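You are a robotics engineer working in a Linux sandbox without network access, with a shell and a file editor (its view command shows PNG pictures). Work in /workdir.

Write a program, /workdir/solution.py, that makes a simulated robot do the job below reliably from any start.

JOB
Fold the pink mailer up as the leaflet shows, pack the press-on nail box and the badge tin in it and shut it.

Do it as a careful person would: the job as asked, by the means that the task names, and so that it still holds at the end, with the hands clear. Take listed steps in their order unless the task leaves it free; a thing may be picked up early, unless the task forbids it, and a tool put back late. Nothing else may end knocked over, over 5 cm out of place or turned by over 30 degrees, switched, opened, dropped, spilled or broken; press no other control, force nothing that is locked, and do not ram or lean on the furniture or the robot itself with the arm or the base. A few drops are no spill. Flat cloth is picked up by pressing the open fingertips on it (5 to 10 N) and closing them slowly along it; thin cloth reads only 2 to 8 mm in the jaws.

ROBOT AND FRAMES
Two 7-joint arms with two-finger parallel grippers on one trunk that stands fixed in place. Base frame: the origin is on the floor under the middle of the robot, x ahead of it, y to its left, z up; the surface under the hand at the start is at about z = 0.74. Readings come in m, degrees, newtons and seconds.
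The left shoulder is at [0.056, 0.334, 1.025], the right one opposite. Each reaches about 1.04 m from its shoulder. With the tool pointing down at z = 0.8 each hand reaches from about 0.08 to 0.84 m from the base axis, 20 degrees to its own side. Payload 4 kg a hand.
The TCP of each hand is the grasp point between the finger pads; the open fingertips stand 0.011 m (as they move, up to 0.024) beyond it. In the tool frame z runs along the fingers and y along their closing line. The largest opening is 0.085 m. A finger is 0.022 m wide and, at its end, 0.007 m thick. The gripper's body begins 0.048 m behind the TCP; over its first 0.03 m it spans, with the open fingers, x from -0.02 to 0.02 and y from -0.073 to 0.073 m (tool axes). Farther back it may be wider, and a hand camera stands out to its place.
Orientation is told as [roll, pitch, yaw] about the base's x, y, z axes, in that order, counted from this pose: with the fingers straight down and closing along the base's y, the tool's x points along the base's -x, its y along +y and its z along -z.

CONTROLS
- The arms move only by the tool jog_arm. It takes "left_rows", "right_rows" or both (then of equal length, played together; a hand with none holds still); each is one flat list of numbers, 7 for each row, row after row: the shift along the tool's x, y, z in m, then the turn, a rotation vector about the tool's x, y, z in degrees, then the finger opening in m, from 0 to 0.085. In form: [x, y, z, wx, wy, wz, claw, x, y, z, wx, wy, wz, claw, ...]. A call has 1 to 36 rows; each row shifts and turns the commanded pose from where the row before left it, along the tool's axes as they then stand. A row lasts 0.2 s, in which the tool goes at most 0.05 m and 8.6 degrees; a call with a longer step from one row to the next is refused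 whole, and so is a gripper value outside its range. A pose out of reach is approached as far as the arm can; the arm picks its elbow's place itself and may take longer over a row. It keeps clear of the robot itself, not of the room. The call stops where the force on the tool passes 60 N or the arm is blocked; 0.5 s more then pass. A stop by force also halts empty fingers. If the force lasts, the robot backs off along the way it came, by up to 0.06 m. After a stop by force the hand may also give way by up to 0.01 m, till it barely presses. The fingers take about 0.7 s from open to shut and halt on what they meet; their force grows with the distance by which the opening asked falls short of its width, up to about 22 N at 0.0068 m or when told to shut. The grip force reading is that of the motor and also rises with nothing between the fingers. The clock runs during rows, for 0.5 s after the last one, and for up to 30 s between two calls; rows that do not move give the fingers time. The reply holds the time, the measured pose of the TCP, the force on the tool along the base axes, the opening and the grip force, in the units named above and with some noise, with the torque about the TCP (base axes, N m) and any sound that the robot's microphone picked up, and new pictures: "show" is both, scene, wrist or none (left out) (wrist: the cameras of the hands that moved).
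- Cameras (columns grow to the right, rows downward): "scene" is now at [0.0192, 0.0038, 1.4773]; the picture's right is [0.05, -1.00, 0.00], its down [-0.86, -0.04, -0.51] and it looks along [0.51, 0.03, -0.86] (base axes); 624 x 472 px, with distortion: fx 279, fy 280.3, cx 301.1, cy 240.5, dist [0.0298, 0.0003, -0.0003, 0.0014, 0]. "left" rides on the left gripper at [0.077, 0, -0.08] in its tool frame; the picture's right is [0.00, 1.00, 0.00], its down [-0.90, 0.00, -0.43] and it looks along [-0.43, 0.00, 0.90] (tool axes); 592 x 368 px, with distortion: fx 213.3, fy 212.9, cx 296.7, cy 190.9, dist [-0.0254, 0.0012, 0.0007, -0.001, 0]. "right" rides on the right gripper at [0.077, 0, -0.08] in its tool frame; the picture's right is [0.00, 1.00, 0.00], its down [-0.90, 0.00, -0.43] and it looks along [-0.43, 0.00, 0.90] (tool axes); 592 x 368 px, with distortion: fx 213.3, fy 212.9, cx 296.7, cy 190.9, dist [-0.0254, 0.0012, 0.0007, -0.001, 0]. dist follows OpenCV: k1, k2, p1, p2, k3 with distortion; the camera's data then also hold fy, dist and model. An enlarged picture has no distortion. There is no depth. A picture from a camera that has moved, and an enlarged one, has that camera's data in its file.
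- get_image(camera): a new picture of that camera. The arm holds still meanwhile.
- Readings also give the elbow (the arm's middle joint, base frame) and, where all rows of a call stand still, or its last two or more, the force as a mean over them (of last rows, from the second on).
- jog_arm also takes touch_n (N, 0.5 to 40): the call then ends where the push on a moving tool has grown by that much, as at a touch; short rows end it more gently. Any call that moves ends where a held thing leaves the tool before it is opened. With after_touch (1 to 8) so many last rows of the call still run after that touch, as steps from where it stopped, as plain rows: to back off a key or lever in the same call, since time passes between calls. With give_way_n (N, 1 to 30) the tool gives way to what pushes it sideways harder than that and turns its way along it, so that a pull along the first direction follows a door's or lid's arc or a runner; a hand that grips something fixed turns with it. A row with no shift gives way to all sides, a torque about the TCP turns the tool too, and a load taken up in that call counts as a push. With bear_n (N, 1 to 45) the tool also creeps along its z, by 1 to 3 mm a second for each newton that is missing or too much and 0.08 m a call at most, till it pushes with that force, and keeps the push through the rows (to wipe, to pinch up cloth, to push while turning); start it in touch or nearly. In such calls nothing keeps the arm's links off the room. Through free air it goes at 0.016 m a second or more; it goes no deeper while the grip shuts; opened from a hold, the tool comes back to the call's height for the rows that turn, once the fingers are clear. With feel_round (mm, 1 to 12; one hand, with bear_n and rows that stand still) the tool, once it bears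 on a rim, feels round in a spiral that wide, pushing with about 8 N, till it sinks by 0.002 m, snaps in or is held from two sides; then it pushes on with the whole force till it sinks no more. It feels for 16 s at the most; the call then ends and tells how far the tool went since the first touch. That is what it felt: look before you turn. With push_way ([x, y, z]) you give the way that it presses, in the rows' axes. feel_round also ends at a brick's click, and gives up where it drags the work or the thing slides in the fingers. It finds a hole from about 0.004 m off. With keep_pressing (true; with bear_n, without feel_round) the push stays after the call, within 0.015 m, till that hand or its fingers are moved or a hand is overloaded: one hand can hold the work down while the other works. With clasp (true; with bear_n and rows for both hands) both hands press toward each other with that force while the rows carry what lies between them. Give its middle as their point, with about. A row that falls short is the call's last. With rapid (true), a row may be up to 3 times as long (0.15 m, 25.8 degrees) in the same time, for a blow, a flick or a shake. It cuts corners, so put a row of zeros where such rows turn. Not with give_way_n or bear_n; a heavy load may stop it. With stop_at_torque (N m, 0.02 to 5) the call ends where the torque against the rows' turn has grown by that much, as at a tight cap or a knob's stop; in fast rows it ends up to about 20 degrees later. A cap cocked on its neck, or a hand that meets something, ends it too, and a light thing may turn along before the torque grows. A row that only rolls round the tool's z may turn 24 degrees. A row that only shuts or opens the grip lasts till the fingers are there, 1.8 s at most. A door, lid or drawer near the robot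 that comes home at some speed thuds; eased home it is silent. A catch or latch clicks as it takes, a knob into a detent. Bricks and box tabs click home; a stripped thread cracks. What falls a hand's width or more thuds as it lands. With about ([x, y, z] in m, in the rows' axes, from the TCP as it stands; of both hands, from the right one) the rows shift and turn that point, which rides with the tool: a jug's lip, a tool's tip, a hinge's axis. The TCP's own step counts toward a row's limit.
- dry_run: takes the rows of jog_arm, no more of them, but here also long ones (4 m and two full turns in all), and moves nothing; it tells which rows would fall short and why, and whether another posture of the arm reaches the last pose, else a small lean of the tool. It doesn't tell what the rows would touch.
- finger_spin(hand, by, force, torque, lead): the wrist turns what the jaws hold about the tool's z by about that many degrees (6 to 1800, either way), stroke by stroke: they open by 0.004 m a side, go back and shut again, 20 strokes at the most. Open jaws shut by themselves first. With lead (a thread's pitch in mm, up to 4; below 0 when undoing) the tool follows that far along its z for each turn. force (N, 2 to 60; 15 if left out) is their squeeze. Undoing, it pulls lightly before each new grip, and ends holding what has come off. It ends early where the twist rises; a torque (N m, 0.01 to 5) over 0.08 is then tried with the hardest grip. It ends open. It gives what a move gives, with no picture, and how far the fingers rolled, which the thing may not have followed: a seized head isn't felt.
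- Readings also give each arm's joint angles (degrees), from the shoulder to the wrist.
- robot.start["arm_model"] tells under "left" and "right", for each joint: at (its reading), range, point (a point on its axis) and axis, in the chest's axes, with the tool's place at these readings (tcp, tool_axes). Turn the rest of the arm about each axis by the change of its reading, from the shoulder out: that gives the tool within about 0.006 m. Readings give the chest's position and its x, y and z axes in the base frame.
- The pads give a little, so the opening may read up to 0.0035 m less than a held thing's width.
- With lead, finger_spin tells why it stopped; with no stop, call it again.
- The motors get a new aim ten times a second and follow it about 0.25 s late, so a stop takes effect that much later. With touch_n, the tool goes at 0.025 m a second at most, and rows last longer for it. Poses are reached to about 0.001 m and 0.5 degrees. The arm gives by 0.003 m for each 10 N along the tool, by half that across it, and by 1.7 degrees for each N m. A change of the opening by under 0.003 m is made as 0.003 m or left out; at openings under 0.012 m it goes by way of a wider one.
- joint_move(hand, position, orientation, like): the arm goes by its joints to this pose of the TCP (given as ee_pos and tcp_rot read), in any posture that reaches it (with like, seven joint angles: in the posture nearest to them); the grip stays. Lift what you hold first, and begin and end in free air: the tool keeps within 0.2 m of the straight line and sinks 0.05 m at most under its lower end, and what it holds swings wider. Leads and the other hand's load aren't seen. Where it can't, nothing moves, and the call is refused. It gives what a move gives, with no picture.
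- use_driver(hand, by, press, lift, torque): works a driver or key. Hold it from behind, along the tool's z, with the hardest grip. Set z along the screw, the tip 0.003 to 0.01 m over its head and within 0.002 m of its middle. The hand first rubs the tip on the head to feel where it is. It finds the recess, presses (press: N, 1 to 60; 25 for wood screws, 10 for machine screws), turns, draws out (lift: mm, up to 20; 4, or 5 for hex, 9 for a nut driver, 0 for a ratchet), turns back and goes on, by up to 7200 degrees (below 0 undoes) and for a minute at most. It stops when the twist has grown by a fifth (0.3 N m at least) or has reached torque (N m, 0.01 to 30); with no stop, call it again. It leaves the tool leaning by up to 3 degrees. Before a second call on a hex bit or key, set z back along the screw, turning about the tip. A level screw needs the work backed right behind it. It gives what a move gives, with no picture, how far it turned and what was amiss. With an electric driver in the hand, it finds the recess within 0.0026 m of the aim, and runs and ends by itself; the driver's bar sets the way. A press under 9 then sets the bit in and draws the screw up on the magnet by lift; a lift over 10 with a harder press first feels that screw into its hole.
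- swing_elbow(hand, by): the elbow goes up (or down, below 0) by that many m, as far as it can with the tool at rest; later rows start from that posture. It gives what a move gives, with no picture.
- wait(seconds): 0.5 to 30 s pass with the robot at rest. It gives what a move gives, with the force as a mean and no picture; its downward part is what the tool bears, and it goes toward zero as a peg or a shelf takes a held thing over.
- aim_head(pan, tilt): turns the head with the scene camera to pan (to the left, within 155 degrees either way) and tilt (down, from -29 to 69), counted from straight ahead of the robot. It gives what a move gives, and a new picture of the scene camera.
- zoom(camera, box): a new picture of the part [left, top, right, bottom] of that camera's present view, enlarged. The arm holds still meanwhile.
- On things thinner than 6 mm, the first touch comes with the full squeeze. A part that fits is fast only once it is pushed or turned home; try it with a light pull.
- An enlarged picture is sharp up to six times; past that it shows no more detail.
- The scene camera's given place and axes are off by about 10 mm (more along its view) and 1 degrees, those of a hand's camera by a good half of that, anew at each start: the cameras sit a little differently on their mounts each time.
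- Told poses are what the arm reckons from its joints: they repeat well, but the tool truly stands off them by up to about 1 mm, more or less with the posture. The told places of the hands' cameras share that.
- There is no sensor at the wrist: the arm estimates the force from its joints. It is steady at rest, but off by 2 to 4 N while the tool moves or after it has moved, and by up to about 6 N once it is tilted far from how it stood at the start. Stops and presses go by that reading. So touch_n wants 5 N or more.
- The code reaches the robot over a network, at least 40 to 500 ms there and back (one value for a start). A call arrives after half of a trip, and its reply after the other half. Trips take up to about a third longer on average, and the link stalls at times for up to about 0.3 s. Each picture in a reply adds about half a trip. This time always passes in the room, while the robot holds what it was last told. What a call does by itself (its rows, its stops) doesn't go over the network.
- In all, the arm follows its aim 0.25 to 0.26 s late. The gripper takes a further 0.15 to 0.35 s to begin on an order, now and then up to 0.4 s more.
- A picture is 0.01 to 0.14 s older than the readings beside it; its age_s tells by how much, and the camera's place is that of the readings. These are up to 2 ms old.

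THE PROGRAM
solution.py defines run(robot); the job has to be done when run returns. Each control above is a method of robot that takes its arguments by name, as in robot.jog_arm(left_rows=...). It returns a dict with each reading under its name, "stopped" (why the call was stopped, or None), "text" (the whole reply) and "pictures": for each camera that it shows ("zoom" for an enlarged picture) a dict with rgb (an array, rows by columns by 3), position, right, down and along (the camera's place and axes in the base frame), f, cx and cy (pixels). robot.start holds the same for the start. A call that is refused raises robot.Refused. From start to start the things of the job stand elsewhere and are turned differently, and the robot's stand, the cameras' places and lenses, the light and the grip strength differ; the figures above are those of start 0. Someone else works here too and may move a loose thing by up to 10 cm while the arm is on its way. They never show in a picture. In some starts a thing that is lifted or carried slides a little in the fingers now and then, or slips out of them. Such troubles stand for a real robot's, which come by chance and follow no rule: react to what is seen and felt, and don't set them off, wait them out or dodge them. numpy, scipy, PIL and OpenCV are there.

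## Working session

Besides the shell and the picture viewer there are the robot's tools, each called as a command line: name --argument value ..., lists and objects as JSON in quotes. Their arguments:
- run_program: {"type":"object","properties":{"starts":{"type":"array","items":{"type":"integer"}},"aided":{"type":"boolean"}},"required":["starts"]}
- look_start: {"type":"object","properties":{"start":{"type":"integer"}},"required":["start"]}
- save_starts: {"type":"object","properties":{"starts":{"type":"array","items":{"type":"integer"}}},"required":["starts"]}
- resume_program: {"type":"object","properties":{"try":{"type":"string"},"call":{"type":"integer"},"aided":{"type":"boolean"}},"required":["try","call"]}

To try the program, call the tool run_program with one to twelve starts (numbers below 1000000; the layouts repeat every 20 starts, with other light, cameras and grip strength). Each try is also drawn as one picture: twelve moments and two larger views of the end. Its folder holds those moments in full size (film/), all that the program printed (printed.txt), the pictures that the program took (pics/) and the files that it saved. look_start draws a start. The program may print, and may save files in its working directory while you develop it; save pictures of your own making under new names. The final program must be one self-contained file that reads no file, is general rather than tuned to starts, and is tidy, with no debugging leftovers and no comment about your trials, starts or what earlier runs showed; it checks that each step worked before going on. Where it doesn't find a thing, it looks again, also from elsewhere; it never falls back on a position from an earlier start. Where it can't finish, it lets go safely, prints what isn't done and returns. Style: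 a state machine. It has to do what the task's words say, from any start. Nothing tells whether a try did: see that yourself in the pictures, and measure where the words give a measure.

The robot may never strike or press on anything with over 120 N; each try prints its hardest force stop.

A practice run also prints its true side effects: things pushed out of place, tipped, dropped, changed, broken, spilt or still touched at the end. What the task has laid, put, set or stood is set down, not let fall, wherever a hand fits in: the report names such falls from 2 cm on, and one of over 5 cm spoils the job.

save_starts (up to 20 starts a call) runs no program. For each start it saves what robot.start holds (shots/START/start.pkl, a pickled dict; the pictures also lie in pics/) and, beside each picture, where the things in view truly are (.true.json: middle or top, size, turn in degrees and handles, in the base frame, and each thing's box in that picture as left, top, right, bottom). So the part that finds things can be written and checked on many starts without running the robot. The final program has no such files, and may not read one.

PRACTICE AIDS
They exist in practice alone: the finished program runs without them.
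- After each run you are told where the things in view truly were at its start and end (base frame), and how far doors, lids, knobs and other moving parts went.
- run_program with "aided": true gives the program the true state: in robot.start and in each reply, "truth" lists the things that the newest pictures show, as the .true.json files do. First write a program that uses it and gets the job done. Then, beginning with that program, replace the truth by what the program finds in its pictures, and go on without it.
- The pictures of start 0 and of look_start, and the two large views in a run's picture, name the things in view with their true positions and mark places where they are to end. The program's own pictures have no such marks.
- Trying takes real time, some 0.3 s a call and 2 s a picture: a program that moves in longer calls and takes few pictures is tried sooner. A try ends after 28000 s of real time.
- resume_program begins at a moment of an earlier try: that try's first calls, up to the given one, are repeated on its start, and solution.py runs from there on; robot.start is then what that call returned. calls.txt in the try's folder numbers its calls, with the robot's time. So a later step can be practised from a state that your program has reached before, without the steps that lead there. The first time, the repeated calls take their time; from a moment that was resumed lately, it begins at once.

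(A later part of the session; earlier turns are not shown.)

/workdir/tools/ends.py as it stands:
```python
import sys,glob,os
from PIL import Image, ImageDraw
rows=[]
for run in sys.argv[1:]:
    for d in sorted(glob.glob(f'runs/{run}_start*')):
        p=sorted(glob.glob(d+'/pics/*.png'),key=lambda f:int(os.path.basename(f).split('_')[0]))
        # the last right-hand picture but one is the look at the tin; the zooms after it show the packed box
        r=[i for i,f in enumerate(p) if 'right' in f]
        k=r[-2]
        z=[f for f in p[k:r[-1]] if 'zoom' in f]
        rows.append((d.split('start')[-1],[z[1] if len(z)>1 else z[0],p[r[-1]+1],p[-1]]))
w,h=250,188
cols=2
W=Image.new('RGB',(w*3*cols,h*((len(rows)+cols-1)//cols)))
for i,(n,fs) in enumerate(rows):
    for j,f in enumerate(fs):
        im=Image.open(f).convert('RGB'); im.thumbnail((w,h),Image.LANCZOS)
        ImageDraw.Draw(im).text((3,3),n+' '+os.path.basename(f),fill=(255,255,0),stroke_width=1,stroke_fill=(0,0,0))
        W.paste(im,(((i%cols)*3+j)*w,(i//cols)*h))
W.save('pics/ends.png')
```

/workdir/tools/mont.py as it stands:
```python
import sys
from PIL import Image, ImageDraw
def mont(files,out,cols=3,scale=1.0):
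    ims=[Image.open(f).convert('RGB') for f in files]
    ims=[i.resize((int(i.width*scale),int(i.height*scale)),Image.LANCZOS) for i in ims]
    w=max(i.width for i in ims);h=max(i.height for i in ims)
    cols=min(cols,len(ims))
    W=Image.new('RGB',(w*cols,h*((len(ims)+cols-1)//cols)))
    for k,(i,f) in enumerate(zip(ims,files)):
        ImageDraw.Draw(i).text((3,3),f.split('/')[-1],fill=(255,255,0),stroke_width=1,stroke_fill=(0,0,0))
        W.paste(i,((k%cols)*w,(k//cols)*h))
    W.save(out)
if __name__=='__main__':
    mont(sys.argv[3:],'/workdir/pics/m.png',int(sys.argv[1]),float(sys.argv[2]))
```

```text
truly, parts that move: pink mailer left inner wall turns from 90 (shut) to 0 (open) degrees: -0 at the start, -0 to 108.8 on the way, 98.8 at the end; pink mailer left wall top turns from 90 (shut) to 0 (open) degrees: -0 at the start, -0 to 95.3 on the way, 80.4 at the end; pink mailer left back ear turns from 90 (shut) to 0 (open) degrees: 0 at the start, -24.1 to 157.9 on the way, 89.5 at the end; pink mailer left outer wall turns from 90 (shut) to 0 (open) degrees: -0 at the start, -0 to 90.6 on the way, 89.6 at the end; pink mailer right inner wall turns from 90 (shut) to 0 (open) degrees: -0 at the start, -0 to 108.8 on the way, 98.7 at the end; pink mailer left lid wing turns from 90 (shut) to 0 (open) degrees: 0 at the start, -1.2 to 169.1 on the way, 98.9 at the end; pink mailer right wall top turns from 90 (shut) to 0 (open) degrees: -0 at the start, -0 to 98.9 on the way, 80.5 at the end; pink mailer right outer wall turns from 90 (shut) to 0 (open) degrees: -0 at the start, -0 to 90.6 on the way, 89.6 at the end
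The mailer is folded, packed and shut.
```

```bash
cd /workdir && python tools/ends.py 053; for s in 4003 4010 4004; do ls runs/053_start$s/pics | grep png | tail -30 | tr '\n' ' '; echo; done
```

```text
448_zoom.png 453_zoom.png 454_zoom.png 455_zoom.png 456_zoom.png 457_zoom.png 460_right.png 466_zoom.png 471_zoom.png 472_zoom.png 473_zoom.png 474_zoom.png 475_zoom.png 478_zoom.png 489_zoom.png 490_zoom.png 491_zoom.png 492_zoom.png 494_zoom.png 509_right.png 510_zoom.png 512_zoom.png 516_right.png 517_zoom.png 519_zoom.png 520_zoom.png 523_zoom.png 534_right.png 535_zoom.png 537_zoom.png 
369_zoom.png 375_zoom.png 376_zoom.png 377_zoom.png 378_zoom.png 379_zoom.png 382_right.png 388_zoom.png 393_zoom.png 394_zoom.png 395_zoom.png 396_zoom.png 397_zoom.png 400_zoom.png 411_zoom.png 412_zoom.png 413_zoom.png 414_zoom.png 417_zoom.png 431_right.png 432_zoom.png 434_zoom.png 439_right.png 440_zoom.png 442_zoom.png 443_zoom.png 445_zoom.png 456_right.png 457_zoom.png 459_zoom.png 
355_zoom.png 356_zoom.png 357_zoom.png 360_left.png 361_right.png 364_zoom.png 365_zoom.png 368_left.png 374_zoom.png 379_zoom.png 380_zoom.png 381_zoom.png 382_zoom.png 383_zoom.png 386_right.png 393_zoom.png 398_zoom.png 399_zoom.png 400_zoom.png 401_zoom.png 402_zoom.png 404_zoom.png 416_zoom.png 417_zoom.png 418_zoom.png 419_zoom.png 421_zoom.png 436_right.png 437_zoom.png 439_zoom.png 
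```

View /workdir/pics/ends.png

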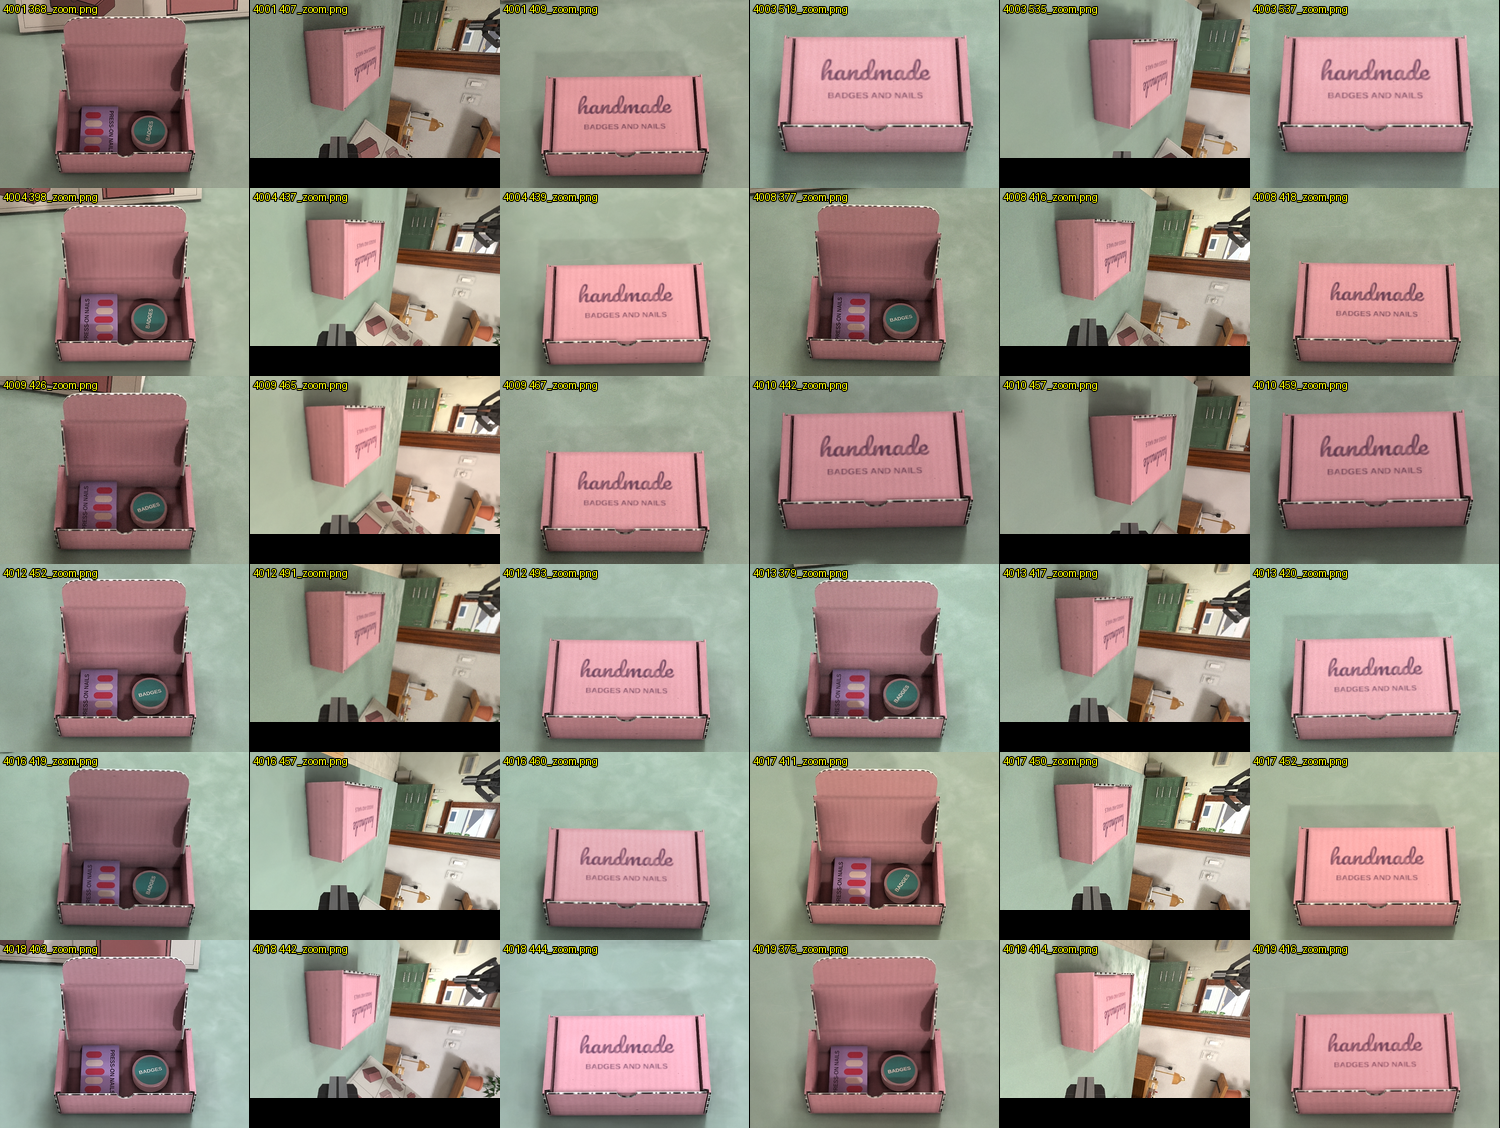

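```bash
cd /workdir && a=runs/053_start4003/pics; b=runs/053_start4010/pics; c=runs/053_start4004/pics; ls $c | grep png | tail -38 | head -10 | tr '\n' ' '; python tools/mont.py 4 0.6 $a/471_zoom.png $a/510_zoom.png $a/512_zoom.png $a/517_zoom.png $b/393_zoom.png $b/432_zoom.png $b/434_zoom.png $b/440_zoom.png $c/357_zoom.png $c/360_left.png $c/364_zoom.png $c/368_left.png; grep -n "stands at only" -B32 -A8 solution.py
```

```text
333_zoom.png 334_zoom.png 336_zoom.png 339_zoom.png 347_zoom.png 348_zoom.png 349_zoom.png 352_left.png 355_zoom.png 356_zoom.png 1338-        self.nudges += 1
1339-        self.eyes.watch(self.mailer)
1340-        self.arms.work = self.mailer.frame
1341-        self.hands.nudge(self.hand_for[name], self.packed[name])
1342-        self.look()
1343-        return State.CHOOSE
1344-
1345-    def recover(self):
1346-        self.arms.back_out()
1347-        if self.mailer is None:
1348-            return State.SURVEY
1349-        self.look(self.steps[0].leaves)
1350-        if self.failed_in is State.FOLD and not self.flaw():
1351-            self.tick_off()
1352-        return State.CHOOSE
1353-
1354-    def give_up(self):
1355-        with suppress(StepFailed, self.robot.Refused):
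1356-            self.arms.back_out()
1357-            self.arms.go_home()
1358-        undone = [step.name for step in self.steps] + [f"pack the {name}" for name in self.loose]
1359-        print("Not done: " + ", ".join(undone) + ".")
1360-
1361-    def look(self, hoped=None):
1362-        self.arms.go_home()
1363-        self.mailer = self.eyes.find_mailer(self.mailer, hoped or {})
1364-
1365-    def flaw(self):
1366-        """What is amiss with the present fold; one that was made again and again may fall a little short."""
1367-        step, repeats = self.steps[0], self.failures[State.CHECK]
1368-        for crease, least in step.least.items():
1369-            if self.mailer.folds[crease] < least - step.leeway * repeats:
1370:                return f"the {crease} stands at only {self.mailer.folds[crease]:.0f} degrees"
1371-        if step.locks and not self.arms.clicks and repeats < 2:
1372-            return "the tab did not click"
1373-        return None
1374-
1375-    def tick_off(self):
1376-        self.mailer = self.mailer.folded(self.steps.pop(0).locks)
1377-        self.failures.clear()
1378-        self.arms.clicks = 0
```

View /workdir/pics/m.png

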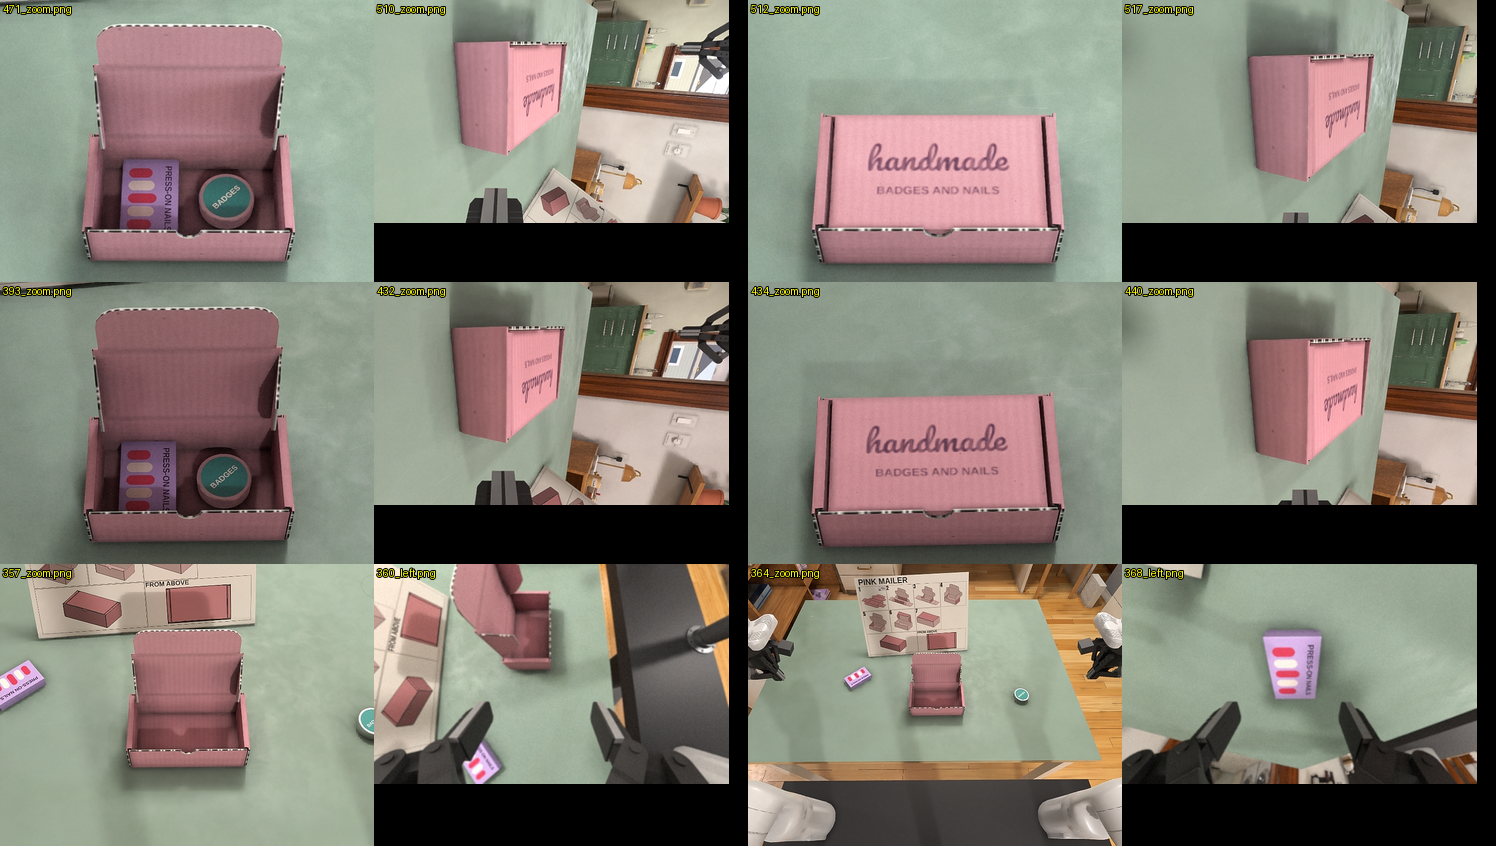

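```bash
cd /workdir && c=runs/053_start4004; ls $c/film; ls $c/pics | grep png | head -12 | tr '\n' ' '; python tools/mont.py 4 0.6 $c/film/0[0-9]_*.png $c/pics/347_zoom.png $c/pics/349_zoom.png $c/pics/352_left.png $c/pics/355_zoom.png $c/pics/356_zoom.png $c/pics/364_zoom.png
```

```text
00_0s.png
01_36s.png
02_66s.png
03_101s.png
04_153s.png
05_215s.png
06_271s.png
07_381s.png
08_530s.png
09_690s.png
10_766s.png
11_873s.png
000_left.png 000_right.png 000_scene.png 006_scene.png 007_zoom.png 008_zoom.png 012_left.png 016_left.png 020_left.png 025_right.png 029_right.png 033_right.png 
```

View /workdir/pics/m.png

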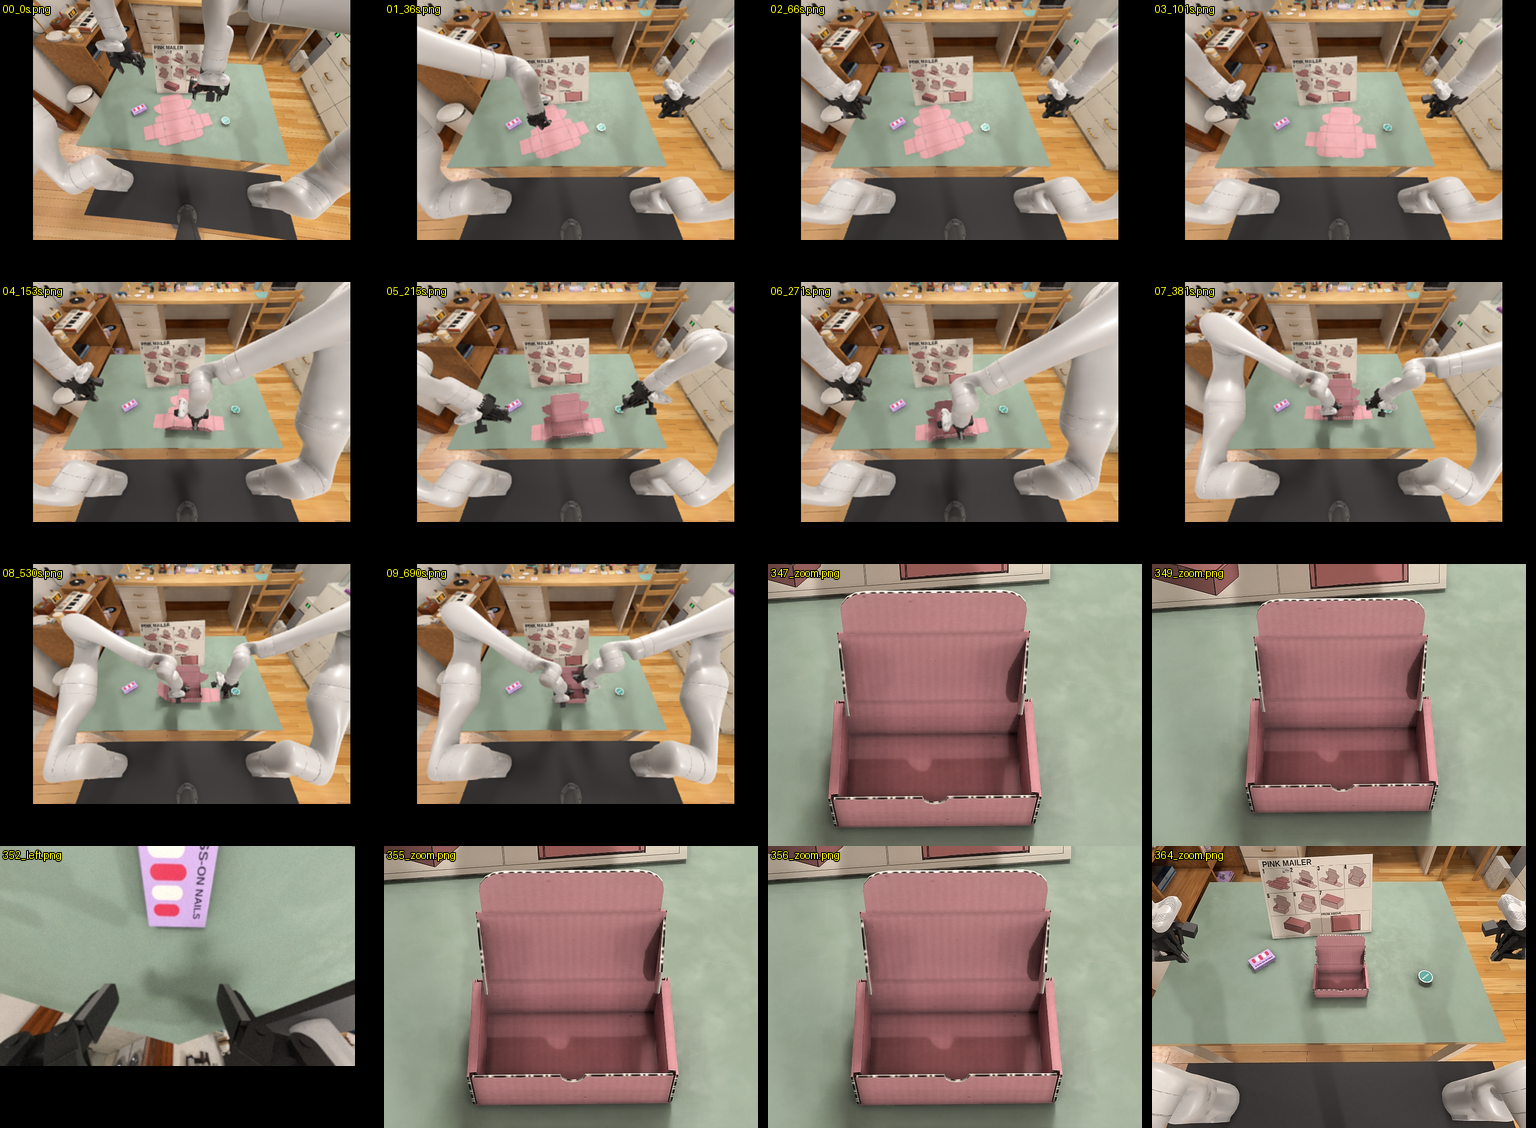

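```bash
cd /workdir && cmp solution.py runs/053_start4019/solution.py && cmp solution.py runs/052_start320/solution.py && echo identical; grep -n -E "^(import|from) " solution.py; grep -n "print(" solution.py; grep -n "#" solution.py | head -40; cat runs/05[23]_start*/printed.txt | sort | uniq -c; c=runs/052_start320/pics; python tools/mont.py 4 0.6 $c/376_right.png $c/392_zoom.png $c/399_zoom.png $c/403_right.png
```

```text
identical
8:import re
9:from collections import Counter
10:from contextlib import contextmanager, suppress
11:from enum import Enum, auto
12:from functools import partial
13:from typing import Callable, NamedTuple
15:import cv2
16:import numpy as np
17:from scipy.ndimage import map_coordinates
18:from scipy.optimize import least_squares
19:from scipy.spatial.transform import Rotation
1263:                print(f"{state.name}: {trouble}")
1268:            print("The mailer is folded, packed and shut.")
1359:        print("Not done: " + ", ".join(undone) + ".")
34:# ---------------------------------------------------------------- geometry
80:# ---------------------------------------------------------------- the mailer
187:# ---------------------------------------------------------------- seeing
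205:        # Well over 0 on the mailer, well under 0 on the green table, near 0 on cut edges and arms.
456:# ---------------------------------------------------------------- arms
649:# ---------------------------------------------------------------- looking
802:# ---------------------------------------------------------------- handiwork
1169:# ---------------------------------------------------------------- the leaflet's steps
1216:# ---------------------------------------------------------------- the state machine
      1 CHECK: the lid stands at only 82 degrees
      1 CHECK: the lid stands at only 83 degrees
      1 CHECK: the tab did not click
      1 PACK: stopped in row 5 (right hand): the held thing left the tool; the commanded pose is now the measured one
      1 PACK: the nail box is not under the hand
     20 The mailer is folded, packed and shut.
```

View /workdir/pics/m.png

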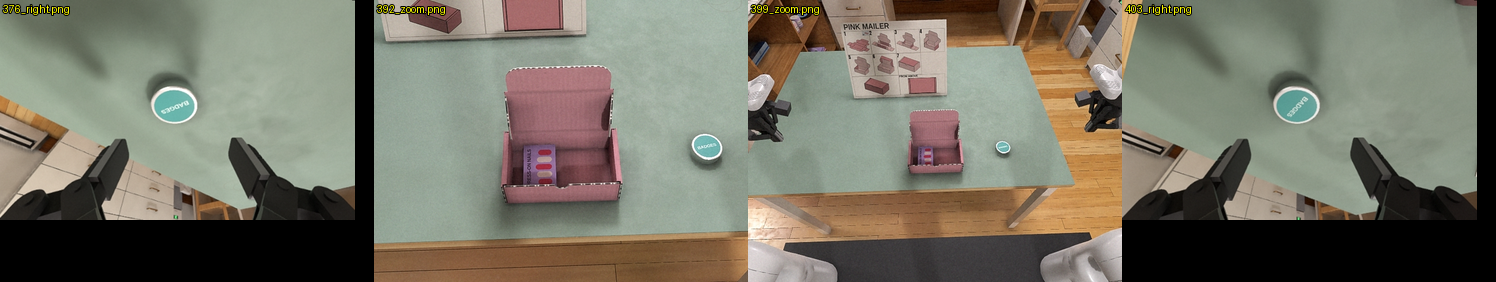

